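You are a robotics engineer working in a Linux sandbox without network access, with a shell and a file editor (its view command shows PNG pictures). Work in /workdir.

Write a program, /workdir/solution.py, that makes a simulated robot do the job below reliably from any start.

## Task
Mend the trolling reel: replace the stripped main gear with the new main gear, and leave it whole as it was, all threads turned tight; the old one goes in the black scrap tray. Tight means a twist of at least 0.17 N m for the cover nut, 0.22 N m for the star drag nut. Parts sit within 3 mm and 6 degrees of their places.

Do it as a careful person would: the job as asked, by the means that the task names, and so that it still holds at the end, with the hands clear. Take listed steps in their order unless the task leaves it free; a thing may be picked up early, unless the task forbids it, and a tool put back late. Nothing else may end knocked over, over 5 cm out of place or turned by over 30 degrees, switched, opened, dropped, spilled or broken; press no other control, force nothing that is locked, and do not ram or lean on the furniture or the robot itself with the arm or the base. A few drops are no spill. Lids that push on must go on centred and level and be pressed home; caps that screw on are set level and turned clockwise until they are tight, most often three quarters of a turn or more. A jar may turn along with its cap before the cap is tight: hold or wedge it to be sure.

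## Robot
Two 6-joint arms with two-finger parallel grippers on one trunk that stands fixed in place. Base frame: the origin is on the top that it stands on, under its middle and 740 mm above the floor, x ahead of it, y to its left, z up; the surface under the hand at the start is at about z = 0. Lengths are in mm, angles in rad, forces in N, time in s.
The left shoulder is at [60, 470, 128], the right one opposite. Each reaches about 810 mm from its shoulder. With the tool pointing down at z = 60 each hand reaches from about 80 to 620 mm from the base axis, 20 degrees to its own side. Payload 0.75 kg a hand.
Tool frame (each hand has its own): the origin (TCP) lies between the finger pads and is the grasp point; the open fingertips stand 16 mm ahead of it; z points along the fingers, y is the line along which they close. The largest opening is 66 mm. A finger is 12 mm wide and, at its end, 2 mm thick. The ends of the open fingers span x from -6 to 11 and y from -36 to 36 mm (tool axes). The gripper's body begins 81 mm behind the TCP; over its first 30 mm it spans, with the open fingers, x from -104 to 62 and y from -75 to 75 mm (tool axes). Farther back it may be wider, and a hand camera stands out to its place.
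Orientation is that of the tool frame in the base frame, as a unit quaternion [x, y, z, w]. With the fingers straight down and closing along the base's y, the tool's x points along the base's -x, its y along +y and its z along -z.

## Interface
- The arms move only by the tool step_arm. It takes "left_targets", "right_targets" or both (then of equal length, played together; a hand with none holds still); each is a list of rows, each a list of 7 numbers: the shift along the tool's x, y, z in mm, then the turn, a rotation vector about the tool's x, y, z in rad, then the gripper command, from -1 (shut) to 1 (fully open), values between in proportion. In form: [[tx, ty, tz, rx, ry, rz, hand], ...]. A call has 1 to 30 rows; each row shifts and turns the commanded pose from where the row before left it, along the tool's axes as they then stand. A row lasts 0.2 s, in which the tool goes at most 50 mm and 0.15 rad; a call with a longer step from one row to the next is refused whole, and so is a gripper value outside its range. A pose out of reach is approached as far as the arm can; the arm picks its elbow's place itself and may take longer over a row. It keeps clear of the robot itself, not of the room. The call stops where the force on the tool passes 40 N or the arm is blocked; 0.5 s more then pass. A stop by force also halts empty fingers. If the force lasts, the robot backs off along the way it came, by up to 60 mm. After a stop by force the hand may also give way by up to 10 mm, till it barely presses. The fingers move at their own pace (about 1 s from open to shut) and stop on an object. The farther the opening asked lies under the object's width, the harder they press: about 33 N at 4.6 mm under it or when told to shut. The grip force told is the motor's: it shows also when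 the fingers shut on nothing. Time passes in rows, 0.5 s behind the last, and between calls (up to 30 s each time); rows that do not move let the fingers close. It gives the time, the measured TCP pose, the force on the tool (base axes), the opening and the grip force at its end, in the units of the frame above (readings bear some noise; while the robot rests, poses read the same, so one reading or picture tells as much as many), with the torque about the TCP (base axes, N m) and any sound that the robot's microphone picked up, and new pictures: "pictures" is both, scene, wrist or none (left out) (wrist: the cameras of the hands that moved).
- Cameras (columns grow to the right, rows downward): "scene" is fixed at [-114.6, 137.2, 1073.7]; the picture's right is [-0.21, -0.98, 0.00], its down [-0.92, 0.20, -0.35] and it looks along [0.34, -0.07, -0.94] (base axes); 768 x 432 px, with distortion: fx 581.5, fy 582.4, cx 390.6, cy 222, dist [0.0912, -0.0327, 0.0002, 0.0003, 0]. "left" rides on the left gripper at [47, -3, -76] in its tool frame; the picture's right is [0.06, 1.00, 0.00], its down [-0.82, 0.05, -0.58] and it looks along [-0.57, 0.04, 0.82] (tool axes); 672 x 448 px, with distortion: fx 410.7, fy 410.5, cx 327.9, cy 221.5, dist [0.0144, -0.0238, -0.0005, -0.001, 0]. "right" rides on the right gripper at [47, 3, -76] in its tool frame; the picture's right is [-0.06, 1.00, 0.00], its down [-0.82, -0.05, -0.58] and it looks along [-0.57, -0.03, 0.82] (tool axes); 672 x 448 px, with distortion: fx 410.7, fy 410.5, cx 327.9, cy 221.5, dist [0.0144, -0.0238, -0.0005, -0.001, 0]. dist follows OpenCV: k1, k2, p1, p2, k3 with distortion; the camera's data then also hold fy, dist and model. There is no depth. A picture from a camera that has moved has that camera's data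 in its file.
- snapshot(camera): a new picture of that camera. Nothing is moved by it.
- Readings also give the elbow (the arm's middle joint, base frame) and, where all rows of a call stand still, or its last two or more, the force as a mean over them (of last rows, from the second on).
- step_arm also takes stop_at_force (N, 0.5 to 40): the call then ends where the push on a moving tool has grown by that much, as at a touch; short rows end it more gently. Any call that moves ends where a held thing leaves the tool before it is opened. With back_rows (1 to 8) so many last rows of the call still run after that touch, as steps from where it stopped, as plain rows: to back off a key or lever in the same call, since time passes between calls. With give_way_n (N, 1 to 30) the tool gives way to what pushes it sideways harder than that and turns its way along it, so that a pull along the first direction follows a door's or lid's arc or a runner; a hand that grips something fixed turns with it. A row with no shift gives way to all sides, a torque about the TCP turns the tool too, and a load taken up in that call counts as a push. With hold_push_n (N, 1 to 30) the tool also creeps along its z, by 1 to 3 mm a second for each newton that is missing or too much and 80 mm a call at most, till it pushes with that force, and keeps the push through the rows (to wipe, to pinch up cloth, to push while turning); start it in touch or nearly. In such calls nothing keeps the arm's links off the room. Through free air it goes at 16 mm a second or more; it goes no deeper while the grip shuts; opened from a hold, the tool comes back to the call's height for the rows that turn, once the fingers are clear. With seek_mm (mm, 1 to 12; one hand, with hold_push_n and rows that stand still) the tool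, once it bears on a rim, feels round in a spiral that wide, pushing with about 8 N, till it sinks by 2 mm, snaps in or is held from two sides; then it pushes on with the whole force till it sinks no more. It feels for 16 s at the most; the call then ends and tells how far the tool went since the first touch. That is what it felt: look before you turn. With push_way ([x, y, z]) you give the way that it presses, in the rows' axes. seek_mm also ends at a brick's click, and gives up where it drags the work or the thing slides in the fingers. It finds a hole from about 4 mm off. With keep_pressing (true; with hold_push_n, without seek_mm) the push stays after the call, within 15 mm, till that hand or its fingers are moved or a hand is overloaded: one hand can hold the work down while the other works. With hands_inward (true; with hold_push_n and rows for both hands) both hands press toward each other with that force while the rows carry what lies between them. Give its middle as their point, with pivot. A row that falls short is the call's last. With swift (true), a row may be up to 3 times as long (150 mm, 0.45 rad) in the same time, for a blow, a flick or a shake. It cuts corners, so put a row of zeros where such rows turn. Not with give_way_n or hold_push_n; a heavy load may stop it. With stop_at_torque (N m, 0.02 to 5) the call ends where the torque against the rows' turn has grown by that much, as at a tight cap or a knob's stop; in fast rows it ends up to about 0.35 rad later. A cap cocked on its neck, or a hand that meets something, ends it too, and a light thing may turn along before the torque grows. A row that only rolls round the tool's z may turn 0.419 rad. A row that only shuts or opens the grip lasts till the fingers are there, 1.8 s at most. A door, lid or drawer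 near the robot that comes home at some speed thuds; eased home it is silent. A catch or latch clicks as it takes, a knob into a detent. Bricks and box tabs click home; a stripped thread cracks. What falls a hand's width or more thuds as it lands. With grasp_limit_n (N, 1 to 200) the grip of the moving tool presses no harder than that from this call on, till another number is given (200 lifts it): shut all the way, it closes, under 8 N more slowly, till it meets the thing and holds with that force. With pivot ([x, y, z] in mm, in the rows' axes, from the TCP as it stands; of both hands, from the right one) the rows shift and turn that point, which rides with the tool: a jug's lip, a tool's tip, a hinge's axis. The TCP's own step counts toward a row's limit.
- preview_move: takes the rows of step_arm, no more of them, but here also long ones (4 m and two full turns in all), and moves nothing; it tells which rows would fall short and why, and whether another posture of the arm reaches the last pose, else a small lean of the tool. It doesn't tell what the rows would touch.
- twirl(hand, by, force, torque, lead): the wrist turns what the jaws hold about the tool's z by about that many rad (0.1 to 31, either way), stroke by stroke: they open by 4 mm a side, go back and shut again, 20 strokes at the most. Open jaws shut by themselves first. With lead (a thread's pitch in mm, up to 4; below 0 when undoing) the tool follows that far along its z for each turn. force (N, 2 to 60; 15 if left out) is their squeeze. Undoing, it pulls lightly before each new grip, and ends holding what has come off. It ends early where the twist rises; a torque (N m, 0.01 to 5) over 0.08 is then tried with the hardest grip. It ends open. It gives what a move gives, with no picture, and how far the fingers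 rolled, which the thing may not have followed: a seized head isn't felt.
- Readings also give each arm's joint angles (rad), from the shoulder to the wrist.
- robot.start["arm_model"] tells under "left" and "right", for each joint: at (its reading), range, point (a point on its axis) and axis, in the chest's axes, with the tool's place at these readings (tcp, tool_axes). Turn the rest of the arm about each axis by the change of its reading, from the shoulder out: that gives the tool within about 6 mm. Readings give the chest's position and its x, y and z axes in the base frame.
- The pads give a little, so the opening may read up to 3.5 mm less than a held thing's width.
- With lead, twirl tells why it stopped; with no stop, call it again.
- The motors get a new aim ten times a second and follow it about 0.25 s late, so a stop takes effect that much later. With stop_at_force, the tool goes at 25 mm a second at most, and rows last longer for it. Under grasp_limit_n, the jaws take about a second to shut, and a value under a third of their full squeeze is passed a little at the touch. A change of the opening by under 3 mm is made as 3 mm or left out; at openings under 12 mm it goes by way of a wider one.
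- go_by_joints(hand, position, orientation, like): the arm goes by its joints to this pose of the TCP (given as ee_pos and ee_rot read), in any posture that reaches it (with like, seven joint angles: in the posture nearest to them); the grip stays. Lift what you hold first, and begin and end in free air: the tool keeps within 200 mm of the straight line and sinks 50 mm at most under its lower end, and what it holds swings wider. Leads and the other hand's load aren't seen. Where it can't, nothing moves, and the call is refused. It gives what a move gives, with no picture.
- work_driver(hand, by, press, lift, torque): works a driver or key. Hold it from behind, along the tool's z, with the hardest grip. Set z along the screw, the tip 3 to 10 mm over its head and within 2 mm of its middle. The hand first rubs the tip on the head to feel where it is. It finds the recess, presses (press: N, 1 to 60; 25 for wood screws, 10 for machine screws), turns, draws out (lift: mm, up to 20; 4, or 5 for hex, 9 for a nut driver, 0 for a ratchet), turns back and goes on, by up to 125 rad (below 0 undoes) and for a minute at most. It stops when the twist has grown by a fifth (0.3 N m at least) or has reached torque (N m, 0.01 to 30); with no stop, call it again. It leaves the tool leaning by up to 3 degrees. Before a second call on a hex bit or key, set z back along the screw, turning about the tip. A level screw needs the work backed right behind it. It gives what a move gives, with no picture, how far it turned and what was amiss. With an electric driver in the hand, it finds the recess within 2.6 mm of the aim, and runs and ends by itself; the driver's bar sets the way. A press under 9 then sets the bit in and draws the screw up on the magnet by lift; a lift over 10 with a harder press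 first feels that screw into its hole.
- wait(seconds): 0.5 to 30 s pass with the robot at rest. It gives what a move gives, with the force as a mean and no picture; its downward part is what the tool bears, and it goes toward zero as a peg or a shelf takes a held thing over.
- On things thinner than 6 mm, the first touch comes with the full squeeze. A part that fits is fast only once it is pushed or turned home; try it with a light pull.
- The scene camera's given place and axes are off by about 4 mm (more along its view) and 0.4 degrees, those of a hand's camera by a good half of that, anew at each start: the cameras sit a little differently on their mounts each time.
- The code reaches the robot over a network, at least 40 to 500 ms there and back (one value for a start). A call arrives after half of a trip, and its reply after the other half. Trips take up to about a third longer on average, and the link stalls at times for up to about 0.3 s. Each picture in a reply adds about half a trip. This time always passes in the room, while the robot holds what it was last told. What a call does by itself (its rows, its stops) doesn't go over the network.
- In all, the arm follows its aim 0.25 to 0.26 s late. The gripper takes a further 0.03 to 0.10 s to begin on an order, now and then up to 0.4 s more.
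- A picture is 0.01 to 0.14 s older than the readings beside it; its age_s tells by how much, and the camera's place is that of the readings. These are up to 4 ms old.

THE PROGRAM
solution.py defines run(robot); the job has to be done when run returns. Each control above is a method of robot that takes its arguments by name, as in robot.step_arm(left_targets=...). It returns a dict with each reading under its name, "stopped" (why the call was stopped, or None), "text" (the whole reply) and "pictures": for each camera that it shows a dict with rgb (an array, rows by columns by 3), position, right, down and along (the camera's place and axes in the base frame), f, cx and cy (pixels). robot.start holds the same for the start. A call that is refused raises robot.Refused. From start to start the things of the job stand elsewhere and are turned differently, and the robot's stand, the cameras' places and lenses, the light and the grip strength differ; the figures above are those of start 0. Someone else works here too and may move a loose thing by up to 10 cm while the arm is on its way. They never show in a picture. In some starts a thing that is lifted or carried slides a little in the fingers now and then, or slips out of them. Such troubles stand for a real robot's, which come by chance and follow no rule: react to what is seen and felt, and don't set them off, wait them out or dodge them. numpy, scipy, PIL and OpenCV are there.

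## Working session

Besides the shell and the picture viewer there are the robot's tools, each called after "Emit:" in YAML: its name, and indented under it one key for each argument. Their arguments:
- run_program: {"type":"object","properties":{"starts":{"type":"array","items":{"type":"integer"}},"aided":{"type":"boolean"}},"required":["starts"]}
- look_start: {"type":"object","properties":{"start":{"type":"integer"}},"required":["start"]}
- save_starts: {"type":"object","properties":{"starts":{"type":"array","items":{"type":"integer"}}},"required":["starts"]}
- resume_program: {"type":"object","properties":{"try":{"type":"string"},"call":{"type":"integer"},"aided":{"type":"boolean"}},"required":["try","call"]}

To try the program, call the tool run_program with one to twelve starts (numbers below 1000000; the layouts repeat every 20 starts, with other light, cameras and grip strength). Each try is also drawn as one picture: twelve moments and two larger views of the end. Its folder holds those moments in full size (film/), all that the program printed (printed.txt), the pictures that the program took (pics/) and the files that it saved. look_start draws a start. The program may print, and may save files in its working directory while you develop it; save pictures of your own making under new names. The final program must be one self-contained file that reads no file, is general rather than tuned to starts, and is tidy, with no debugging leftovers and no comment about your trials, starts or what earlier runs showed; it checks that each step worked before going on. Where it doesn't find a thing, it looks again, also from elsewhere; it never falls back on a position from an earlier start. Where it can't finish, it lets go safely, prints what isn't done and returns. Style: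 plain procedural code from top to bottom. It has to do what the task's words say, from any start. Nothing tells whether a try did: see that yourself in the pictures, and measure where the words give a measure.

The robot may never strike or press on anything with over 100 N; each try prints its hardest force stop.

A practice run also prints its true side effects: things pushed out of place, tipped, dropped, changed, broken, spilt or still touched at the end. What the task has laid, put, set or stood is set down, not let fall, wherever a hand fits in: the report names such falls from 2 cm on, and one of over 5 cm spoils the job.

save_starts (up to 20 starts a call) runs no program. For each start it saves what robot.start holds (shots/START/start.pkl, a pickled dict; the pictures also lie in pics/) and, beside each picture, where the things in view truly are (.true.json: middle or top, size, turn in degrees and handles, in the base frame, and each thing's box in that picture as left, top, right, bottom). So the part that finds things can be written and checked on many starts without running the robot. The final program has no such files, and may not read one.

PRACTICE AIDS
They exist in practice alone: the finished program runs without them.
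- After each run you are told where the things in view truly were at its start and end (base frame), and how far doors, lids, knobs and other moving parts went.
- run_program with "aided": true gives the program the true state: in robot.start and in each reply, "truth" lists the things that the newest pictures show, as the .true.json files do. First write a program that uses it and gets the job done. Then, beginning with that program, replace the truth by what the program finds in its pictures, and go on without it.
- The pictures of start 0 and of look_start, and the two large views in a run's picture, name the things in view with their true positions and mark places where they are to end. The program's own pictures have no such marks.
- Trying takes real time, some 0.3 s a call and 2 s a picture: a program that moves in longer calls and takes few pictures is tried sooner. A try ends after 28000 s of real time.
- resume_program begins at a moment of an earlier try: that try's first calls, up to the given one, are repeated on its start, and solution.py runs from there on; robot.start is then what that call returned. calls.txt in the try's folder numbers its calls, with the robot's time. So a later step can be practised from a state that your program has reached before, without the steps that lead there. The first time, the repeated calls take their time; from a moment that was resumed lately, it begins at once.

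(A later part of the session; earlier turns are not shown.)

```bash
cd /workdir/dev; cat plan.py find.py
```

```text
from see import *


# ---------------------------------------------------------------- choosing grips, places and ways

LEANS = np.radians(np.arange(-35, 50))  # how far the hand can lean over the table; above 0 with its camera on the low side


def grasp(name, turn=0.0):
    """The tool's pose in the frame of a part that it holds from straight above."""
    return down((0, 0, PARTS[name]['tips']), np.pi + PARTS[name]['across'] + turn) @ frame((-PAD, 0, -TIP))


def overhang(arm):
    """How far the fingers, or what they hold, reach below the TCP."""
    T = wanted(arm)
    return max(TIP, T[2, 3] - bounds(SHAPES[arm['held']], T @ arm['hold'])[0][2]) if arm['held'] else TIP


def over_reel(job, arm):
    """The height at which the TCP passes over the reel."""
    return (218.0 if 'crank' in job['on'] else 205.0) + overhang(arm)


def by_reel(arm, points, lean=0.0):
    room = (200 if arm['held'] == 'cover' else 165) + 150 * np.sin(lean)
    return np.linalg.norm(points[..., :2] - arm['reel'][:2, 3], axis=-1) < room


def above(job, arm, T):
    """T, raised to where the hand is free to move and turn."""
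    z = over_reel(job, arm) if by_reel(arm, T[:3, 3], lean_of(T)) else 65 + overhang(arm)
    return raised(T, max(0, z + 20 * (lean_of(T) > 0.2) - T[2, 3]))


def travel(robot, job, arm, T):
    """Goes to T, as low as the things on the way allow, and upright between the two ends."""
    if lean_of(wanted(arm)) > 0.2:
        rise_to(robot, arm, above(job, arm, wanted(arm))[2, 3])
        move(robot, arm, down(wanted(arm)[:3, 3], heading_of(wanted(arm))))
    start, end = wanted(arm), above(job, arm, T)
    path = np.linspace(start[:3, 3], end[:3, 3], 41)
    near = by_reel(arm, path)
    if np.linalg.norm((end - start)[:2, 3]) > 25 or lean_of(T) > 0.2:
        rise_to(robot, arm, over_reel(job, arm) if near.any() else 65 + overhang(arm))
        if near.any() and not near[-1]:
            move(robot, arm, down((*path[near][-1, :2], wanted(arm)[2, 3]), heading_of(T)))
        if lean_of(T) > 0.2:
            move(robot, arm, down(end[:3, 3], heading_of(T)))
        if end[2, 3] > T[2, 3] + 4:
            move(robot, arm, end)
    move(robot, arm, T)


def go_home(robot, arm):
    home = down((300, arm['shoulder'][1], 300), 0)
    if np.abs(gap(wanted(arm), home)).max() > 1:
        rise_to(robot, arm, 245)
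        move(robot, arm, home)


def has_room(job, arm, T, width, margin, without=None):
    """Whether the hand, open that far and with what it holds, can come to T from above and from behind."""
    def hits(P):
        load = [(SHAPES[arm['held']], raised(P, 2) @ arm['hold'])] if arm['held'] else []
        return collide(finger_items(P, width) + [(HOUSING, P)] + load, obstacles, margin)

    obstacles, back = things(job, arm, without) + job['fixed'] + job['barred'], backed(T, 55)
    if hits(T) or posture(arm, T) is None or posture(arm, back) is None:
        return False
    top = within_reach(arm, above(job, arm, back), 45 if lean_of(T) > 0.2 else 120)
    if top is None:
        return False
    way = line(T, back, 20) + line(back, top, 30) + (line(T, above(job, arm, T), 30) if arm['held'] else [])
    return not any(hits(P) for P in way)


def slanted_grips(part, P, spots, turn, sway):
    """Grips at the spots of a part at P that the hand can lean to, with its fingers at most sway out of level.
    turn: of the hand, from closing across the part. Those come first from which the part is most easily stood up."""
    for pitch in sorted(np.radians(np.arange(-180, 180, 4)), key=lambda a: max(-a / LEANS[-1], -a / LEANS[0])):
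        leaned = twist([0, 0, 0, turn, 0, 0]) @ twist([0, 0, 0, 0, pitch, 0]) @ frame((-PAD, 0, 4.5 - TIP))
        for (x, z, width), spin in product(spots, np.arange(0, TURN - 0.01, TURN / part['spins']) if turn == 0 else (0,)):
            G = down((x, 0, z), spin) @ leaned
            slant, cant, dip = P[2] @ G[:, :3]
            if dip < -0.55 and sway[0] <= abs(cant) < sway[1] and np.sin(LEANS[0]) <= -slant <= np.sin(LEANS[-1]):
                yield P, G, width, False


def grips(arm, name, P):
    """Ways to grip a part that lies at P, the best first: its pose, the tool's pose in its frame, the width,
    and whether that is the straight grip."""
    part = PARTS[name]
    if P[2, 2] > 0.999:
        best = bearing(arm, P[:3, 3]) - heading_of(P @ grasp(name))
        turns = np.arange(0, TURN - 0.01, part['period']) if part['period'] else best + np.arange(24) * TURN / 24
        for turn in sorted(turns, key=lambda a: abs(wrap(a - best))):
            yield P @ frame(yaw=turn), grasp(name), part['width'], True
    yield from slanted_grips(part, P, part['pinches'], 0, (0, 0.22))
    yield from slanted_grips(part, P, part['pinches'], 0, (0.22, 0.65))
    for turn in (np.pi / 2, -np.pi / 2):
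        yield from slanted_grips(part, P, part['faces'], turn, (0, 0.4))


def choose_grip(job, arm, name):
    """The first of the grips for which there is room, if need be with little to spare, or None."""
    part, lying = PARTS[name], job['lying'][name]
    floor = bounds(SHAPES[name], lying)[0][2]
    for spare, margin in ((part['opening'] - part['width'], 2), (9 + 8 * (name == 'star'), 0), (5 + 8 * (name == 'star'), -1)):
        for P, G, width, straight in grips(arm, name, lying):
            opening = min(OPEN, width + spare)
            hand = finger_items(P @ G, opening) + [(HOUSING, P @ G)]
            if min(bounds(solids, T)[0][2] for solids, T in hand) > floor + 0.5 and not collide(hand, [(SHAPES[name], P)], 0.5) \
                    and has_room(job, arm, P @ G, opening, margin, name):
                return dict(P=P, G=G, width=width, opening=opening, straight=straight)
    return None


def best_rest(hold):
    """The least tilt (upright, on its side, upside down) in which a part so held can be set down, and the hand's lean for it."""
    leaned = [DOWN @ twist([0, 0, 0, 0, -lean, 0]) for lean in LEANS]
    tilts = np.arccos(np.clip([(T @ hold)[2, 2] for T in leaned], -1, 1))
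    for rest in (0, np.pi / 2, np.pi):
        k = np.argmin(np.abs(tilts - rest) + 0.1 * np.abs(LEANS))
        if abs(tilts[k] - rest) < 0.24:
            break
    return rest, leaned[k]


def placing(arm, T, spot):
    """The tool, turned like T, where the part that it holds rests with its middle over spot."""
    low, high = bounds(SHAPES[arm['held']], T @ arm['hold'])
    return frame(spot - (*(low + high)[:2] / 2, low[2])) @ T


def settled(name, P):
    """The pose into which a part that is let go at P drops."""
    tilt, way = np.arccos(np.clip(P[2, 2], -1, 1)), np.arctan2(P[1, 2], P[0, 2])
    rest = min(np.radians(list(LOOKS[name][1])), key=lambda a: abs(a - tilt))
    Q = frame(yaw=way) @ twist([0, 0, 0, 0, rest - tilt, 0]) @ frame(yaw=-way) @ P
    (low, high), (new_low, new_high) = bounds(SHAPES[name], P), bounds(SHAPES[name], Q)
    return frame((*(low + high - new_low - new_high)[:2] / 2, low[2] - new_low[2])) @ Q


def choose_place(job, arm, spot, reach, margin):
    """The tool's pose and the free place, within reach of spot, at which to set the held part down. That is upright if the
    grip allows it, and else so that the right hand can take it again and turn it further."""
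    def goes_on(P):
        grip = choose_grip(dict(job, lying={**job['lying'], name: P}), dict(right, held=None), name)
        return grip and (grip['straight'] or best_rest(inv(grip['G']))[0] < rest)

    name, right = arm['held'], job['right']
    rest, leaned = best_rest(arm['hold'])
    P = leaned @ arm['hold']
    for p in spot + sorted(grid(reach, 30 if rest else 15), key=np.linalg.norm):
        if abs(p[1]) > 660 or not 190 < np.linalg.norm((p - right['shoulder'])[:2]) < 570:
            continue
        if rest == np.pi / 2:
            yaws = bearing(right, p) - np.arctan2(P[1, 2], P[0, 2]) + np.array([1.6, -1.6, 1.2, -1.2])
        else:
            yaws = bearing(arm, p) - heading_of(P @ grasp(name)) * (name == 'cover') + np.array(sorted(np.arange(-10, 11) * 0.2, key=abs))
        for yaw in yaws:
            T = placing(arm, frame(yaw=yaw) @ leaned, p)
            if has_room(job, arm, T, arm['opening'], margin):
                if goes_on(settled(name, T @ arm['hold'])):
                    return T, p
                if rest != np.pi / 2:
                    break
    raise Trouble('there is no room to set the %s down' % TITLES[name])
from plan import *


# ---------------------------------------------------------------- searching for things

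LOOKOUT = 285.0
HINT, LIKELY, SURE = 0.17, 0.24, 0.35  # scores of a search
first = itemgetter(0)
SWEEP = ((300, -520), (230, -280), (230, -40), (230, 230), (300, 500))


def resting(solids, tilt, yaw):
    """The pose in which a thing rests on z = 0 with its middle over the origin."""
    T = frame(yaw=yaw) @ twist([0, 0, 0, tilt, 0, 0])
    low, high = bounds(solids, T)
    return frame((-(low[0] + high[0]) / 2, -(low[1] + high[1]) / 2, -low[2])) @ T


def places(known, name, near, reach, step):
    """Points round near on which a thing may rest: on the table, and for a part also on the known things and along its shaft."""
    p = grid(reach, step) + (*near[:2], 0)
    p = p[(p[:, 0] > -120) & (p[:, 0] < 620) & (np.abs(p[:, 1]) < 720)]
    if name not in PARTS:
        return p
    sky = np.array([*near[:2], 1e5])
    p[:, 2] = sky[2] * (1 - np.minimum(depth_along([(solids, frame(-sky) @ T) for solids, T in known], p - sky), 1))
    seat = PARTS[name]['seat']
    middle = np.mean(bounds(SHAPES[name], seat), 0)
    shaft = apply(known[0][1], [(*middle[:2], z) for z in np.arange(seat[2, 3], shaft_top(name) + step, step)])
    return np.vstack([p, shaft[np.linalg.norm(shaft[:, :2] - near[:2], axis=1) < reach]])


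def search(cam, job, name, near, reach):
    """Looks over a picture for a thing within reach of near. Gives (score, pose) of what may be it, the best first."""
    (tint, rests), view, pixel = LOOKS[name], inv(cam['T']), np.linalg.norm(cam['T'][:3, 3] - near) / cam['f']
    solids = reel_shape(job) if name == 'reel' else (FAR_SHAPES if pixel > 0.7 else NEAR_SHAPES)[name]
    known = [] if name == 'reel' else things(job, job['right'])
    others = cam['hand'] + [(shape, view @ T) for shape, T in known + job['fixed']]
    size = np.ptp(bounds(solids, frame()), axis=0)
    spread = int(np.clip(size.max() / pixel / 30, 3, 8))
    step = spread * pixel
    spots = places(known, name, near, reach, step)
    p = apply(view, spots + (0, 0, size.min() / 2))
    uv = project(cam, p)
    shown = (p[:, 2] > 50) & (uv > 0).all(1) & (uv < cam['rgb'].shape[1::-1]).all(1)
    spots = spots[shown][depth_along(others if name in PARTS else [], p[shown]) > 1 - size.min() / p[shown, 2]]
    cells = np.unique(spots // (24 * step), axis=0, return_inverse=True)[1].ravel()
    rough = []
    for tilt, period in rests.items():
        for yaw in np.arange(0, np.radians(period) + 1e-3, min(4 * step / size.max(), 0.4)):
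            R = resting(solids, np.radians(tilt), yaw)
            for at in (spots[cells == cell] for cell in set(cells)):
                scores = scan(cam, solids, view @ frame(at.mean(0)) @ R, (at - at.mean(0)) @ view[:3, :3].T, spread, tint=tint)
                rough.append((scores.max(), frame(at[scores.argmax()]) @ R))
    found, tried = [], []
    for _, P in sorted(rough, key=first, reverse=True):
        if len(tried) < 12 and all(np.linalg.norm(gap(P, Q) * (1, 1, 1, 40, 40, 40)) > 12 for Q in tried):
            tried.append(P)
            P, fit = fit_lying(cam, solids, P, others, 0.06 if name in PARTS else 0.005, WIDE if spread > 4 else NEAR)
            if name == 'reel' or not collide([(solids, P)], known[1:] + job['fixed'], -6):
                likely = 0.85 if P[2, 2] < -0.9 else 1  # an underside has fewer edges to fit
                found.append((likely * fit * scan(cam, solids, view @ P, np.zeros((1, 3)), 2, others, tint)[0], P))
    found.sort(key=first, reverse=True)
    dbg('search', name, *['%.2f %s %d;' % (s, P[:3, 3].round(), np.degrees(np.arccos(min(1, P[2, 2])))) for s, P in found[:3]], 'cpu', round(time.process_time()))  #D
    keep(cam, job, job['right'], 'search ' + name, [(name, view @ P) for _, P in found[:1]], near=near, reach=reach)  #D
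    return found


def arm_for(job, p):
    return job['left' if p[1] > 110 else 'right']


def other_arm(job, arm):
    return job['left' if arm is job['right'] else 'right']


def take_turn(robot, job, arm):
    """Makes way for an arm and, if it hasn't yet, lets it learn its errors from the reel."""
    go_home(robot, other_arm(job, arm))
    if job['right']['calibrated'] and not arm['calibrated']:
        arm['reel'] = job['right']['reel']
        calibrate(robot, job, arm)


def calibrate(robot, job, arm):
    """Looks at the reel from several sides, to learn where it stands and how the arm's readings err."""
    views = (((15, -35, 262), -0.9), ((20, 0, 255), 0), ((15, 20, 255), 0.7), ((0, -30, 245), -1.5))
    good = 0
    rise_to(robot, arm, 245)
    for n, (p, turn) in enumerate(views):
        side = frame() if arm['side'] == 'right' else frame((-40, 0, 0), np.pi)
        move(robot, arm, arm['reel'] @ side @ down(p, np.pi + turn))
        if n == 0:
            feel_slack(robot, arm)
        good += see_reel(robot, job, arm, moved=1.5 if good else 12)
    dbg('errors', np.degrees(arm['errors'][:6]), arm['errors'][6:9], arm['reel'][:3, 3])  #D
    if good < 3:
        raise Trouble('the reel is not where it was seen')
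    arm['calibrated'] = True


def view_of(robot, job, p, turn, lowest=LOOKOUT):
    """A picture of the place p, looking that far off the arm's own way, from as low down to lowest as there is room."""
    arm = arm_for(job, p)
    take_turn(robot, job, arm)
    arm['grip'] = OPEN
    for z in (*np.arange(p[2] + lowest, 245, 40), LOOKOUT):
        T = within_reach(arm, frame((*p[:2], z), bearing(arm, p) + turn) @ down((47 - 0.36 * (z + 76 - p[2]), 0, 0), 0))
        if T is None:
            continue
        if z < LOOKOUT and has_room(job, arm, T, OPEN, 25):
            travel(robot, job, arm, T)
            break
        if z == LOOKOUT and not collide([(HOUSING, T)], job['fixed'] + job['barred'], 10):
            rise_to(robot, arm, 245)
            move(robot, arm, T)
    return look(robot, arm)


def views(robot, job, name):
    """Pictures in which to search, each with the place and reach to search: round where the thing was last,
    then from the scene camera, then all over the table."""
    turns = (0, 1.5, -1.5, 2.7)
    if name in job['last']:
        for turn in turns:
            yield view_of(robot, job, job['last'][name] * (1, 1, 0.5), turn), job['last'][name] * (1, 1, 0), 260
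    go_home(robot, job['left'])
    go_home(robot, job['right'])
    cam = dict(robot.snapshot(camera='scene')['pictures']['scene'], hand=[])
    yield dict(cam, T=camera_pose(cam)), np.array([250.0, 0, 0]), 700 if name in PARTS else 480
    for turn in turns[:3]:
        for x, y in sorted(SWEEP, key=lambda p: abs(p[1] - (230 if name == 'new' else -100))):
            yield view_of(robot, job, np.array([x, y, 0.0]), turn), np.array([x, y, 0.0]), 260


def find_reel(robot, job):
    """Finds the reel and, unless it stands where it was known to stand, has the right arm learn its errors from it."""
    right = job['right']
    for cam, near, reach in views(robot, job, 'reel'):
        for score, P in search(cam, job, 'reel', near, reach)[:1]:
            if score > 0.2 and right['calibrated'] and np.linalg.norm(gap(P, right['reel']) * (1, 1, 0, 0, 0, 100)) < 16:
                return None
            if score > 0.2:
                right['reel'] = frame((*P[:2, 3], 0), yaw_of(P))
                right['calibrated'] = job['left']['calibrated'] = False
                take_turn(robot, job, right)
                try:
                    return calibrate(robot, job, right)
                except Trouble:
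                    pass
    raise Trouble('the reel is nowhere to be seen')


def look_closely(robot, job, name, p):
    """Searches for a thing at p from close by, and from several sides unless it is plain at once."""
    found, size = [], np.ptp(bounds(SHAPES[name], frame()), axis=0).max()
    for turn in (0.8, -0.8, 0):
        if not any(score > SURE for score, _ in found):
            found += search(view_of(robot, job, p, turn, max(100, 1.4 * size)), job, name, p, 50)
    return found


def locate(robot, job, name):
    """Finds a thing, makes sure of it from close by, and notes it as lying or as being on its shaft."""
    hints, found = [], []
    checked = [np.full(3, np.inf)]
    for cam, near, reach in views(robot, job, name):
        hints += [(score, np.mean(bounds(SHAPES[name], P), 0)) for score, P in search(cam, job, name, near, reach) if score > HINT]
        for _ in range(2):
            hints = [(score, p) for score, p in hints if np.linalg.norm(p - checked, axis=1).min() > 30]
            if hints:
                checked.append(max(hints, key=first)[1])
                found += look_closely(robot, job, name, checked[-1])
            if any(score > SURE for score, _ in found):
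                return note_place(job, name, max(found, key=first)[1])
    if any(score > LIKELY for score, _ in found):
        return note_place(job, name, max(found, key=first)[1])
    raise Trouble('the %s is nowhere to be seen' % TITLES[name])


def note_place(job, name, P):
    job['last'].pop(name, None)
    on = inv(job['right']['reel']) @ P
    off = (on - PARTS[name]['seat'])[:3, 3] if name in PARTS else None
    dbg('LOCATED', name, P[:3, 3], P[:3, 2], 'truth', tr(NAMES[name]))  #D
    if name in PARTS and np.hypot(*off[:2]) < 5 and off[2] > -5 and on[2, 2] > 0.93:
        period = PARTS[name]['period']
        job['on'][name] = frame((*PARTS[name]['seat'][:2, 3], on[2, 3]), wrap(yaw_of(on), period) if period else 0)
    else:
        job['lying'][name] = levelled(P) if P[2, 2] > 0.98 else P
```

```bash
cd /workdir/dev; cat work.py harness.py main.py sab.py
```

```text
from find import *


# ---------------------------------------------------------------- picking up and setting down

def shut_on(robot, arm, name, P, width):
    """Grips the part that is at P where it is that wide. Gives its pose in the tool's frame."""
    set_grip(robot, arm, 0)
    state('grip ' + name, arm)  #D
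    if not -4 < arm['width'] - width < (11 if name == 'star' else 4):
        raise Trouble('the fingers have missed the ' + TITLES[name])
    hold = inv(true_pose(arm)) @ P
    pinch = apply(inv(hold), (PAD, 0, TIP - 4.5))
    axis = (0, 0, pinch[2]) if abs(pinch[0]) < 25 else (np.sign(pinch[0]) * 46.5, 0, pinch[2])
    hold[1, 3] -= apply(hold, axis)[1]
    arm['span'] = min(width, arm['width'])
    anchor(robot, arm)
    return hold


def open_up(robot, arm):
    anchor(robot, arm)
    arm['held'] = None
    set_grip(robot, arm, max(arm['grip'], arm['opening']))


def pick_up(robot, job, arm, name):
    """Picks up a part that lies about. Tells whether it is held from straight above."""
    arm['grip'] = OPEN
    for _ in range(3):
        grip = choose_grip(job, arm, name)
        if grip is None:
            raise Trouble('the hand has no room to take the ' + TITLES[name])
        job['lying'][name], G = grip['P'], grip['G']
        dbg('GRIP', arm['side'], name, grip['straight'], 'lean', np.degrees(np.arcsin(-(grip['P'] @ G)[2, 0])).round(), grip['opening'])  #D
        arm['grip'] = arm['opening'] = grip['opening']
        travel(robot, job, arm, backed(grip['P'] @ G, 55))
        if see_lying(robot, job, arm, name, 30) < 9:
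            break
    move(robot, arm, backed(job['lying'][name] @ G, 22), 1.5, 15)
    see_lying(robot, job, arm, name, 6)
    move(robot, arm, job['lying'][name] @ G, 0.9, 6)
    arm['hold'], arm['held'] = shut_on(robot, arm, name, job['lying'][name], grip['width']), name
    del job['lying'][name]
    rise(robot, arm, 4, 2)
    move(robot, arm, backed(wanted(arm), 20 if grip['straight'] else 50), pace=6)
    return grip['straight']


def set_down(robot, job, arm, T, spot):
    """Lowers the held part onto spot with the hand turned like T, feeling for the table, and lets go of it there."""
    name = arm['held']
    travel(robot, job, arm, raised(T, 40))
    see_held(robot, arm)
    move(robot, arm, raised(placing(arm, T, spot), 36), 3)
    height = 36
    while height > -14 and not step_down(robot, arm, 7 if height > 13 else 2.5):
        height = bounds(SHAPES[name], true_pose(arm) @ arm['hold'])[0][2] - spot[2]
    dbg('set', name, round(height, 1))  #D
    if not -14 < height < 13:
        job['barred'].append(([lathe([(15, 0), (15, 30)], seen=False)], frame(spot)))
        raise Trouble('the %s does not come to rest on the table' % TITLES[name])
    job['lying'][name] = settled(name, true_pose(arm) @ arm['hold'])
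    open_up(robot, arm)
    move(robot, arm, backed(wanted(arm), 45), pace=10)
    see_lying(robot, job, arm, name, 15)


def lay_aside(robot, job, arm):
    """Sets the held part down on a free place. The left hand takes it to where the right one reaches."""
    spot = PARTS[arm['held']]['spot'] if arm is job['right'] else np.array([apply(arm['reel'], (-30, 0, 0))[0] + 130, 0, 0])
    set_down(robot, job, arm, *choose_place(job, arm, spot, 240, 7))


# ---------------------------------------------------------------- taking parts off the reel

STAR_PLAY = 41.0


def reach_for(robot, job, arm, name, turn=0.0):
    """Brings the open fingers round a part that is on the reel."""
    def goal():
        seated(job, name)
        return arm['reel'] @ job['on'][name] @ grasp(name, turn)

    arm['grip'] = OPEN
    travel(robot, job, arm, raised(goal(), max(22, 226 - goal()[2, 3])))
    check_reel(robot, job, arm, name)
    arm['grip'] = arm['opening'] = PARTS[name]['opening']
    move(robot, arm, raised(goal(), 16), 1.5, 20)
    see_reel(robot, job, arm, name)
    move(robot, arm, goal(), 1.0, 5)
    state('at ' + name, arm)  #D


def draw_off(robot, job, arm, name, hold):
    """Lifts a gripped part off its shaft."""
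    arm['held'], arm['hold'] = name, hold
    del job['on'][name]
    rise(robot, arm, 14, 3)
    state('drawn', arm)  #D
    rise_to(robot, arm, over_reel(job, arm), 8)
    see_held(robot, arm)


def pull_off(robot, job, arm, name):
    reach_for(robot, job, arm, name)
    draw_off(robot, job, arm, name, shut_on(robot, arm, name, arm['reel'] @ job['on'][name], PARTS[name]['width']))


def stroke_of(job, arm, name, way):
    """The hand's turn against a nut at which a stroke begins, and the stroke's length. way: 1 to do up, -1 to undo."""
    if name == 'nut':
        return way * 0.9 - yaw_of(job['on'].get(name, frame())), 1.8
    notch = PARTS[name]['period']
    wrist = way * wrap(bearing(arm, arm['reel'][:3, 3]) - heading_of(arm['reel'] @ job['on'].get(name, frame()) @ grasp(name)))
    back = np.floor((2.7 + wrist) / notch) * notch
    return way * back, 2.7 - wrist + back


def regrip(robot, job, arm, name, by, way, sight):
    """Lets go of a nut that has turned clockwise by that much and goes back for the next stroke. Gives that stroke's length."""
    seat = PARTS[name]['seat']
    P = job['on'][name] @ frame((0, 0, -PITCH * by / TURN), -by if name == 'star' else 0)
    P[2, 3] = np.clip(P[2, 3], seat[2, 3], seat[2, 3] + THREAD)
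    job['on'][name] = P
    turn, stroke = stroke_of(job, arm, name, way)
    set_grip(robot, arm, PARTS[name]['opening'])
    roll(robot, arm, wrap(bearing(arm, (arm['reel'] @ P)[:3, 3]) - heading_of(arm['reel'] @ P @ grasp(name, turn))) - arm['goal'][5])
    if sight:
        check_reel(robot, job, arm, name)
    move(robot, arm, arm['reel'] @ job['on'][name] @ grasp(name, turn), 1.3)
    return stroke


def engage(robot, job, arm, name, firm):
    """Closes on a nut for a stroke. The star is driven with some play unless it must be held firmly."""
    P = arm['reel'] @ job['on'][name]
    if firm or name != 'star':
        return shut_on(robot, arm, name, P, PARTS[name]['width'])
    set_grip(robot, arm, STAR_PLAY)
    return inv(wanted(arm)) @ P


def unscrew(robot, job, arm, name):
    """Turns a nut off its thread, pulling lightly over the last turn, and lifts it off once it comes free."""
    turn, stroke = stroke_of(job, arm, name, -1)
    reach_for(robot, job, arm, name, turn)
    left = (PARTS[name]['seat'][2, 3] + THREAD - job['on'][name][2, 3]) / PITCH * TURN
    for n in range(45):
        pull = left < 1
        hold = engage(robot, job, arm, name, pull)
        z, wrist = arm['read'][2, 3], arm['q'][5]
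        if pull:
            screw(robot, arm, hold, -1.6, 3, stop_at_torque=0.9, hold_push_n=2, push_way=[0, 0, -1])
            anchor(robot, arm)
        else:
            screw(robot, arm, hold, -stroke, stop_at_torque=0.9)
        by = arm['q'][5] - wrist
        left += by
        state('roll %.2f' % (left / TURN), arm)  #D
        if pull and arm['read'][2, 3] > z + 4 - PITCH * by / TURN:
            return draw_off(robot, job, arm, name, hold)
        if left < -3 * TURN:
            break
        stroke = regrip(robot, job, arm, name, by, -1, name == 'star' or n % 3 == 2)
    raise Trouble('the %s does not come off' % TITLES[name])


def fetch(robot, job, name):
    """Gets a part into the right hand, held from straight above, wherever and however it is."""
    right = job['right']
    for _ in range(6):
        if name not in job['on'] and name not in job['lying']:
            locate(robot, job, name)
        if name in job['on']:
            take_turn(robot, job, right)
            return (unscrew if PARTS[name]['tight'] else pull_off)(robot, job, right, name)
        arm = arm_for(job, job['lying'][name][:3, 3])
        if choose_grip(job, arm, name) is None:
            arm = other_arm(job, arm)
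        take_turn(robot, job, arm)
        if pick_up(robot, job, arm, name) and arm is right:
            return None
        lay_aside(robot, job, arm)
    raise Trouble('the %s can not be stood up' % TITLES[name])


# ---------------------------------------------------------------- putting parts on the reel

def seek(robot, arm):
    """Lets the held part feel round on what it has caught on."""
    anchor(robot, arm)
    play(robot, arm, [arm['aim']] * 3, hold_push_n=4, seek_mm=3)
    state('SEEK', arm)  #D
    anchor(robot, arm)


def slide_on(robot, job, arm, turn, stop):
    """Threads the held part on its shaft and lowers it until it rests, at about the height stop."""
    def goal(z):
        return arm['reel'] @ frame((*PARTS[name]['seat'][:2, 3], z), turn) @ inv(arm['hold'])

    def height():
        return (inv(arm['reel']) @ true_pose(arm) @ arm['hold'])[2, 3]

    name = arm['held']
    tip = shaft_top(name) - (38 if name == 'cover' else 0)
    travel(robot, job, arm, raised(goal(0), over_reel(job, arm) + 8 - goal(0)[2, 3]))
    for _ in range(3):
        move(robot, arm, goal(tip + 14), 1.5, 10)
        see_held(robot, arm)
        if name not in ('new', 'cover'):  # these two hide the reel
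            see_reel(robot, job, arm, moved=1.0)
        move(robot, arm, goal(tip + 3), 0.6, 3)
        state('over tip', arm)  #D
        for _ in range(4):
            while not step_down(robot, arm, 2 if height() > tip - 3 else 7 if height() > stop + 12 else 2.5):
                if height() < stop - 9:
                    raise Trouble('the %s has passed its shaft' % TITLES[name])
            if height() > stop + 2.5:
                see_held(robot, arm)
            dbg('rests', name, round(height() - stop, 1))  #D
            if height() < stop + 2.5:
                return
            seek(robot, arm)
        if height() < tip - 4:
            return
        rise(robot, arm, 10, 4)
    raise Trouble('the %s does not go on' % TITLES[name])


def leave(robot, job, arm, name):
    """Opens the fingers, draws back and checks that the part sits in its place."""
    open_up(robot, arm)
    rise(robot, arm, 20, 6)
    rise_to(robot, arm, 226, 15)
    set_grip(robot, arm, OPEN)
    check_reel(robot, job, arm, name)
    if not seated(job, name):
        raise Trouble('the %s is not down in its place' % TITLES[name])
    if name == 'crank' and abs(wrap(yaw_of(job['on'][name]), np.pi)) > 0.06:
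        raise Trouble('the crank sits askew')


def press_home(robot, arm):
    for _ in range(12):
        if arm['snapped'] or not follow(robot, arm, [raised(wanted(arm), -2)]):
            break
        state('press', arm)  #D


def put_on(robot, job, arm, name):
    seat, arm['snapped'] = PARTS[name]['seat'], False
    slide_on(robot, job, arm, 0, seat[2, 3] + (name == 'cap'))
    if name == 'cap':
        press_home(robot, arm)
    job['on'][name] = seat
    leave(robot, job, arm, name)
    if name == 'cap' and not arm['snapped']:
        raise Trouble('the crank cap has not snapped home')


def tighten(robot, arm, hold, aim, running):
    """Turns on in small steps until the twist beyond the running one reaches aim, or the pads slip. Gives the twist reached."""
    twists = []
    for _ in range(12):
        screw(robot, arm, hold, 0.05)
        state('tight', arm)  #D
        twists.append(arm['torque'][2] - running)
        if sum(t > aim for t in twists) == 2:
            break
    return sorted(twists)[-2]


def screw_on(robot, job, arm, name):
    """Sets a nut on its thread, runs it down until the twist rises, and tightens it."""
    seat, (needed, aim) = PARTS[name]['seat'], PARTS[name]['tight']
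    turn, stroke = stroke_of(job, arm, name, 1)
    slide_on(robot, job, arm, turn, seat[2, 3] + THREAD)
    job['on'][name], hold, arm['held'] = raised(seat, THREAD) @ frame(yaw=turn if name == 'star' else 0), arm['hold'], None
    anchor(robot, arm)
    turned, running, reached, snug = 0.0, [], [], False
    for n in range(45):
        starting, wrist = job['on'][name][2, 3] > seat[2, 3] + THREAD - 1, arm['q'][5]
        if snug:
            reached.append(tighten(robot, arm, hold, aim, np.median(running or [0.05])))
            snug = reached[-1] > 0.1
        elif screw(robot, arm, hold, stroke, stop_at_torque=0.15, **(dict(hold_push_n=2) if starting else {})):
            running.append(arm['torque'][2])
        else:
            snug = True
        if starting:
            anchor(robot, arm)
        by = arm['q'][5] - wrist
        turned += by
        state('roll %.2f %s' % (turned / TURN, np.round(reached, 2)), arm)  #D
        if snug and reached and (reached[-1] > 0.85 * aim or sum(t > 0.1 for t in reached) == 3) or turned > 12 * TURN:
            break
        stroke = regrip(robot, job, arm, name, by, 1, snug or name == 'star' or n % 3 == 2)
        hold = engage(robot, job, arm, name, snug or job['on'][name][2, 3] > seat[2, 3] + THREAD - 1)
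    job['on'][name] = job['on'][name] @ frame(yaw=-by if name == 'star' else 0)
    leave(robot, job, arm, name)
    dbg('TIGHT', name, np.round(reached, 2), round(turned / TURN, 2))  #D
    if max(reached, default=0) < needed or turned < 4 * TURN:
        raise Trouble('the %s is not tight' % TITLES[name])
import pickle, glob, os, time
np.set_printoptions(precision=2, suppress=True, linewidth=200)
DEV = dict(calls=0, shots=0, reply=None, job=None, truths={})
NAMES = dict(cap='crank cap', crank='reel crank', star='star drag nut', sleeve='spacer sleeve', nut='cover nut', cover='side cover', drum='drag drum', old='stripped main gear', new='new main gear', tray='black scrap tray')
def skip(job, k): return k < job.get('done', 0)
def dbg(*a):
    with open('log.txt', 'a') as f: print(f"[{DEV['calls']}]", *a, file=f)
def keep(cam, job, arm, tag='', show=(), **more):
    c = {k: v for k, v in cam.items() if k not in ('edge', 'hand', 'rgb') and isinstance(k, str)}
    c['hand_n'] = len(cam['hand']); c['side'] = next((s for s in ('left', 'right') if s in job and len(cam['hand']) and np.allclose(cam['hand'][0][1], finger_items(inv(job[s]['mount']), job[s]['width'])[0][1])), None)
    if c['side']: arm = dict(job[c['side']], reel=arm['reel'])
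    c['png'] = cv2.imencode('.png', cam['rgb'])[1]; c['show'] = list(show)
    pickle.dump(dict(cam=c, reel=arm.get('reel'), on=dict(job.get('on', {}), reel=np.eye(4)), lying=dict(job.get('lying', {})), width=arm['width'], mount=arm['mount'], side=arm['side'], tag=tag, held=arm['held'], hold=arm.get('hold'),
                     truth=DEV['reply'].get('truth'), truths=DEV['truths'], leaflet=job['fixed'][3][1] if len(job['fixed']) > 3 else None, **more), open(f"cam_{DEV['calls']:03d}.pkl", 'wb'))
def truth(name):
    return DEV['truths'].get(name)
def tr(name):
    t = truth(name); return t and (t['centre'], t['yaw'], t['tilt'])
class Counting:
    def __init__(s, robot): s._r = robot; s.start = robot.start; s.Refused = robot.Refused; s._see(robot.start)
    def _see(s, r):
        DEV['reply'] = r
        for t in r.get('truth') or ():
            if 'centre' in t: DEV['truths'][t['name']] = t
    def __getattr__(s, n):
        def f(**k):
            r = sabotage(s, k) if n == 'step_arm' and SABOTAGE else None
            if r is None: r = getattr(s._r, n)(**k); DEV['calls'] += 1
            s._see(r)
            for l in r['text'].split('\n'):
                if 'heard' in l: dbg('HEARD', l[:200])
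            return r
        return f
def checkpoint(job, name):
    pickle.dump((job, DEV['calls'], DEV.get('truths')), open(f"ck_{DEV['calls']:04d}.pkl", 'wb')); dbg('== checkpoint', name, 'call', DEV['calls'], 'cpu', round(time.process_time()))
def resumed(robot):
    if robot.start['clock'] > 0:
        import base64, zlib
        job, DEV['calls'], DEV['truths'] = pickle.loads(zlib.decompress(base64.b64decode(SAVED))); DEV['job'] = job; return job
def state(tag, arm):
    T = true_pose(arm); job = DEV['job']
    if arm['reel'] is not None and np.linalg.norm(T[:2, 3] - arm['reel'][:2, 3]) < 80: T = inv(arm['reel']) @ T
    extra = [l[:300] for l in arm['text'].split('\n') if not l.startswith(('left_', 'right_', 'chest', 'clock', 'truth', 'right joints', 'left joints'))]
    dbg(tag, 'pad', apply(T, (PAD, 0, TIP)).round(1), 'z', (T[:2, 2] * 57.3).round(1), 'lag', (gap(arm['read'], arm['aim']) * (1, 1, 1, 57, 57, 57)).round(1), 'w', arm['width'], 'F', arm['force'], arm['torque'], 'roll', round(arm['q'][5], 2), *extra)
def shot(robot, job, arm, tag=''):
    cam = look(robot, arm); keep(cam, job, arm, tag); return cam
SABOTAGE = 0
def sabotage(s, k):
    job = DEV['job']
    if not job: return None
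    rng = DEV.setdefault('rng', np.random.default_rng(int(abs(s.start['right_ee_pos'][0] * 10 + s.start['left_ee_pos'][2] * 1000 + SALT))))
    side = 'left' if 'left_targets' in k else 'right'
    name, rows = job[side]['held'], k[side + '_targets']
    key = (name, job.get('done', 0))
    if name is None: return None
    plan = DEV.setdefault('plan', {})
    if key not in plan: plan[key] = int(rng.integers(*ROWS)) if rng.random() < SABOTAGE and name in VICTIMS else -1
    if plan[key] < 0 or len(k) > 1: return None
    if plan[key] > len(rows): plan[key] -= len(rows); return None
    n, plan[key] = max(plan[key], 1), -1
    wide = min(1.0, 2 * (job[side]['width'] + 16) / OPEN - 1)
    extra = (rows[n:n + 2] + [[0.0] * 7] * 2)[:2]
    rows = rows[:n][-24:] if n <= 24 else None
    if rows is None: return None
    r = s._r.step_arm(**{side + '_targets': rows + [list(e[:6]) + [wide] for e in extra] + [[0.0] * 6 + [wide]] * 2}); DEV['calls'] += 1
    dbg('SABOTAGE', name, r[side + '_ee_pos'])
    return dict(r, stopped='the held thing left the tool')
SALT, ROWS, VICTIMS = 0, (6, 40), list(PARTS)
from work import *


# ---------------------------------------------------------------- the job

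def survey(robot, job, name):
    find_reel(robot, job)
    job['fixed'][3:] = [(LEAFLET, frame(apply(job['right']['reel'], (-30, 0, 0))))]
    locate(robot, job, 'tray')


def take_off(robot, job, name):
    fetch(robot, job, name)
    lay_aside(robot, job, job['right'])


def scrap(robot, job, name):
    """Lays a part in the scrap tray, after a last look at the tray from above it."""
    def aim():
        spot = job['lying']['tray'][:3, 3] + (0, 0, 4)
        return choose_place(dict(job, barred=job['barred'][:1]), arm, spot, 20, 1)

    arm = job['right']
    if 'tray' not in job['lying']:
        locate(robot, job, 'tray')
    fetch(robot, job, name)
    travel(robot, job, arm, raised(aim()[0], 60))
    see_lying(robot, job, arm, 'tray', 20)
    set_down(robot, job, arm, *aim())
    see_lying(robot, job, arm, 'tray', 10)
    low, high = bounds(SHAPES[name], inv(job['lying']['tray']) @ job['lying'][name])
    if max(*-low[:2], *high[:2]) > 68 or high[2] > 32:
        raise Trouble('the %s does not lie in the scrap tray' % TITLES[name])


def put_back(robot, job, name):
    fetch(robot, job, name)
    (screw_on if PARTS[name]['tight'] else put_on)(robot, job, job['right'], name)


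def free_hands(robot, job):
    """After a mishap: lays aside what a hand still holds, opens the fingers and lifts the hands."""
    for arm in (job['left'], job['right']):
        anchor(robot, arm)
        if arm['held']:
            lay_aside(robot, job, arm)
        open_up(robot, arm)
        if arm['read'][2, 3] < 200:
            try_move(robot, arm, backed(wanted(arm), 40), 8)
        rise_to(robot, arm, 245, 15)
        set_grip(robot, arm, OPEN)


def find_reel_again(robot, job):
    """Makes sure that the reel still stands where it stood."""
    right = job['right']
    if right['calibrated']:
        take_turn(robot, job, right)
        move(robot, right, right['reel'] @ down((20, 0, 255), np.pi))
        if see_reel(robot, job, right) or see_reel(robot, job, right, moved=12):
            return
    job['last']['reel'] = right['reel'][:3, 3]
    find_reel(robot, job)


def attempt(robot, job, step, name):
    """Does one step, starting it afresh after a mishap. Tells whether it got done."""
    for tries in range(5):
        try:
            if tries:
                free_hands(robot, job)
            if tries and step is not survey:
                find_reel_again(robot, job)
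            step(robot, job, name)
            return True
        except (Trouble, robot.Refused) as trouble:
            print('Mishap: %s.' % trouble)
            dbg('TROUBLE', trouble, true_pose(job['right'])[:3, 3])  #D
            for arm in (job['left'], job['right']):
                if arm['slipped']:
                    job['last'][arm['slipped']], arm['slipped'] = true_pose(arm)[:3, 3], None
    return False


def withdraw(robot, job):
    try:
        free_hands(robot, job)
        go_home(robot, job['left'])
        go_home(robot, job['right'])
    except (Trouble, robot.Refused) as trouble:
        print('The hands could not be drawn back: %s.' % trouble)


STEPS = ([(survey, 'reel', 'find the %s and the scrap tray')]
         + [(take_off, name, 'take off the %s') for name in ('cap', 'crank', 'star', 'sleeve', 'nut', 'cover', 'drum')]
         + [(scrap, 'old', 'put the %s in the scrap tray')]
         + [(put_back, name, 'fit the %s') for name in ('new', 'drum', 'cover', 'nut', 'sleeve', 'star', 'crank', 'cap')])


def run(robot):
    robot = Counting(robot)  #D
    left, right = new_arm(robot, 'left'), new_arm(robot, 'right')
    # on: the parts on the reel, in its frame. lying: things on the table. last: where a lost thing was last.
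    # fixed: the robot's body and the leaflet. barred: other space to keep out of.
    job = dict(left=left, right=right, on={name: PARTS[name]['seat'] for name in PARTS if name != 'new'}, lying={}, last={},
               fixed=[(MAST, frame()), (ARM_BASE, frame(left['shoulder'])), (ARM_BASE, frame(right['shoulder']))],
               barred=[(BEHIND_MAST, frame())])
    job = DEV['job'] = resumed(robot) or job  #D
    for k, (step, name, _) in enumerate(STEPS):
        if skip(job, k): continue  #D
        if not attempt(robot, job, step, name):
            print('Not done: %s.' % '; '.join(words % TITLES[thing] for _, thing, words in STEPS[k:]))
            break
        job['done'] = k + 1; checkpoint(job, step.__name__ + ' ' + name)  #D
    else:
        print('The reel is mended.')
    withdraw(robot, job)
SABOTAGE, VICTIMS = 0.5, ['crank', 'star', 'nut', 'cover', 'drum', 'old', 'new']
```

```bash
cd /workdir/dev; cat c4.py c5.py t2.py t3.py ck.sh ev.sh lg.sh; ls ../ ; ls ../runs 2>/dev/null | tail -20
```

```text
from vw import *
import ctl; ctl.dbg=lambda *a:None
from plan import *
import time
class R: pass
def mkjob(n):
    r=R(); r.start=pickle.load(open(f'/workdir/shots/{n}/start.pkl','rb'))
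    d=json.load(open(f'/workdir/shots/{n}/pics/000_scene.true.json')); d=[v for v in d.values() if isinstance(v,list)][0]
    g={t['name']:t for t in d if 'centre' in t}; F=lambda t,z=0:frame((*t['centre'][:2],z),np.radians(t['yaw']))
    job=dict(on={n:p['seat'] for n,p in PARTS.items() if n!='new'},lying=dict(tray=F(g['black scrap tray'])),last={},right=new_arm(r,'right'),left=new_arm(r,'left'))
    for s in('left','right'): job[s]['reel']=F(g['trolling reel'])@frame((30,0,0))
    job['barred']=[(LEAFLET,frame((*g['trolling reel']['centre'][:2],0)))]; job['new']=F(g['new main gear'],4)
    return job
def at(arm,T): arm['q']=arm['goal']=posture(arm,within_reach(arm,T))
def take(job,arm,name,g):
    at(arm,g['P']@g['G']); arm['held'],arm['hold'],arm['opening']=name,inv(g['G']),g['opening']; job['lying'].pop(name,0)
def put(job,arm,spot,reach,margin):
    T,p=choose_place(job,arm,spot,reach,margin); name=arm['held']; job['lying'][name]=settled(name,T@arm['hold']); arm['held']=None; return T,p
if __name__=='__main__':
  for n in range(20):
    job=mkjob(n); r,l=job['right'],job['left']; out=[]; t0=time.time()
    for name in 'cap crank star sleeve nut cover drum old'.split():
        take(job,r,name,dict(P=r['reel']@job['on'].pop(name),G=grasp(name),opening=PARTS[name]['opening']))
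        s=PARTS[name]['spot'] if name!='old' else job['lying']['tray'][:3,3]+(0,0,4)
        T,p=put(job,r,s,*((150,7) if name!='old' else (20,1)))
        tn=wrap(heading_of(T)-bearing(r,p))
        if np.abs(p-s).max()>0 or abs(tn)>.01: out.append((name,(p-s)[:2].tolist(),round(float(tn),1)))
    job['lying']['new']=job['new']
    g=choose_grip(job,l,'new'); out.append((g['straight'],round(float(wrap(heading_of(g['P']@g['G'])-bearing(l,g['P'][:3,3]))),1))); take(job,l,'new',g)
    c=apply(l['reel'],(-30,0,0)); s=np.array([c[0]+130,0,0]); T,p=put(job,l,s,250,7); out.append(('hand',(p-c)[:2].round().tolist(),round(float(heading_of(T)),1)))
    for name in 'new drum cover nut sleeve star crank cap'.split():
        g=choose_grip(job,r,name); tn=wrap(heading_of(g['P']@g['G'])-bearing(r,g['P'][:3,3]))
        if not g['straight'] or abs(tn)>.05: out.append((name,g['straight'],round(float(tn),1)))
        del job['lying'][name]; job['on'][name]=PARTS[name]['seat']
    print(n,*out,'%.0fs'%(time.time()-t0),flush=True)
from c4 import *
from find import resting
from collections import Counter
rng=np.random.default_rng(int(sys.argv[1])); order='cap crank star sleeve nut cover drum old'.split()
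tally=Counter(); t00=time.time()
for it in range(int(sys.argv[2])):
    n=rng.integers(20); job=mkjob(n); r,l=job['right'],job['left']
    name=rng.choice(['cap','crank','sleeve','nut','cap','crank','sleeve','nut','drum','star','old','cover'])
    for m in order[:order.index(name)]: job['on'].pop(m); job['lying'][m]=frame(PARTS[m]['spot'])
    job['on'].pop(name)
    tilt=rng.choice(list(LOOKS[name][1])); zone=rng.choice(['reel','way','park'])
    while True:
        c={'reel':r['reel'][:3,3],'way':r['reel'][:3,3]+rng.uniform()*(PARTS[name]['spot']-r['reel'][:3,3]),'park':PARTS[name]['spot']}[zone]
        p=c+(*rng.normal(size=2)*(80 if zone=='reel' else 35),0)
        R=resting(SHAPES[name],np.radians(tilt),rng.uniform(0,TURN)); P=None
        for z in (0,4.2,21.3,92.2,130.2):
            Q=frame(p+(0,0,z))@R
            if not collide([(SHAPES[name],Q)],things(job,r),0.05):
                dot=[(([lathe([(1,-1),(1,1)])]),frame(p+(0,0,z)))]
                if z==0 or collide(dot,things(job,r),0): P=Q
                break
        if P is not None and np.linalg.norm(p[:2]-(20,-20))>65: break
    job['lying'][name]=P; trace=[]; t0=time.time(); res='loop'
    for k in range(5):
        at(r,down((300,-470,300),0)); at(l,down((300,470,300),0))
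        g=choose_grip(job,r,name); arm=r
        if g is None: g=choose_grip(job,l,name); arm=l
        if g is None: res='nogrip'; break
        trace.append(arm['side'][0]+'%d'%np.degrees(np.arcsin(-(g['P']@g['G'])[2,0])))
        if g['straight'] and arm is r: res='ok'; break
        take(job,arm,name,g); c=apply(l['reel'],(-30,0,0))
        try: T,q=put(job,arm,PARTS[name]['spot'] if arm is r else np.array([c[0]+130,0,0]),240,7)
        except Trouble: res='noplace'; break
        P2=job['lying'][name]; tl=np.degrees(np.arccos(np.clip(P2[2,2],-1,1))); trace.append('>%d'%tl)
        job['lying'][name]=frame((0,0,-bounds(SHAPES[name],P2)[0][2]))@P2
    tally[zone,res,k]+=1
    if res!='ok' or time.time()-t0>30: print(n,name,tilt,zone,(inv(r['reel'])@P)[:3,3].round(),P[:3,3].round(),res,*trace,'%.0fs'%(time.time()-t0),flush=True)
    if time.time()-t00>480: break
print(sorted((str(k[0]),k[1],k[2],v) for k,v in tally.items()))
from vw import *
import find, time, builtins
from find import *
find.dbg=lambda *a:None; find.keep=lambda *a,**k:None; find.time=time
def load_search(r,n):
    d=cam_of(r,n); c=d['cam']; c['hand']=finger_items(inv(d['mount']),d['width']) if c['rgb'].shape[1]<700 else []
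    job=dict(on={k:v for k,v in d['on'].items() if k!='reel'},lying=d['lying'],right=dict(reel=d['reel']),fixed=[(MAST,frame()),(ARM_BASE,frame((60,470,128))),(ARM_BASE,frame((60,-470,128)))]+([(LEAFLET,frame(apply(d['reel'],(-30,0,0))))] if d['reel'] is not None else []))
    return d,c,job
if __name__=='__main__':
  for r,n,name,near,reach in [('029_start3',n,'crank',(167,-36,0),260) for n in (76,78,80,82)]+[('029_start3',84,'crank',(103,-239,0),260),('029_start3',129,'crank',(134,-174,0),260),('029_start3',131,'crank',(245,-134,0),50)]+[('029_start3',n,'new',(145,268,0),50) for n in (724,726,728,731,742)]+[('029_start0',n,'tray',(200,-280,0),150) for n in (15,17,502,504)]+[('029_start0',1219,'crank',(286,-629,0),260),('029_start0',637,'new',(250,0,0),700),('029_start3',713,'new',(250,0,0),700),('029_start3',562,'nut',(164,50,0),260)]:
    d,c,job=load_search(r,n)
    if 'tray' in job['lying']: job['lying']['tray']=frame((*job['lying']['tray'][:2,3],0),yaw_of(job['lying']['tray']))
    t=time.process_time(); f=search(c,job,name,np.array(near,float),reach)
    print(r,n,name,*['%.2f %s %d;' % (s, P[:3, 3].round(), np.degrees(np.arccos(min(1, P[2, 2])))) for s, P in f[:3]],round(time.process_time()-t,1))
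from t2 import *
for r,n,name in [('032_start9',k,'new') for k in (660,662,664,629)]+[('032_start8',k,'old') for k in (489,491,493)]+[('032_start7',k,'nut') for k in (972,975,978)]+[('032_start7',702,'new'),('032_start8',641,'new')]:
    d,c,job=load_search(r,n)
    t=time.process_time(); f=search(c,job,name,d['near'],d['reach'])
    print(r,n,name,round(np.linalg.norm(c['T'][:3,3]-d['near'])/c['f'],2),*['%.2f %s %d;' % (s, P[:3, 3].round(), np.degrees(np.arccos(min(1, P[2, 2])))) for s, P in f[:3]],round(time.process_time()-t,1))
#!/bin/bash
# ck.sh RUN CALL : appends the saved state to the practice build
python3 - "$@" <<'P'
import sys,glob,base64,zlib
f=glob.glob(f'/workdir/runs/{sys.argv[1]}*/ck_{int(sys.argv[2]):04d}.pkl')[0]
open('/workdir/solution.py','a').write('\nSAVED = %r\n'%base64.b64encode(zlib.compress(open(f,'rb').read())))
P
#!/bin/bash
# ev.sh RUN FROM TO : the events of a run
./lg.sh $1 | awk -F'[][]' -v a=${2:-0} -v b=${3:-99999} '$2>=a && $2<=b' | grep -E "search|LOCATED|TROUBLE|GRIP|SABOT|part |set |fitted|rests" | sed -e 's/; cpu.*//' | cut -c1-${W:-150}
#!/bin/bash
cd /workdir; d=runs/$1; [ -n "$1" -a -d "$d" ] || d=$(ls -d runs/$1* | tail -1)
sed -e "s/stops so far.*//" -e 's/(the readings are from after the stop); //' -e 's/the commanded pose is now the measured one/REBASED/' -e 's/  */ /g' -e 's/\[ /[/g' -e 's/ \]/]/g' $d/log.txt
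__pycache__
dev
pics
runs
shots
solution.py
start0
v
026_start17
027_start0
027_start17
028_start0
028_start1
028_start17
028_start2
028_start4
028_start5
029_start0
029_start3
030_start5
030_start6
030_start7
030_start8
031_start8
032_start10
032_start7
032_start8
032_start9
```

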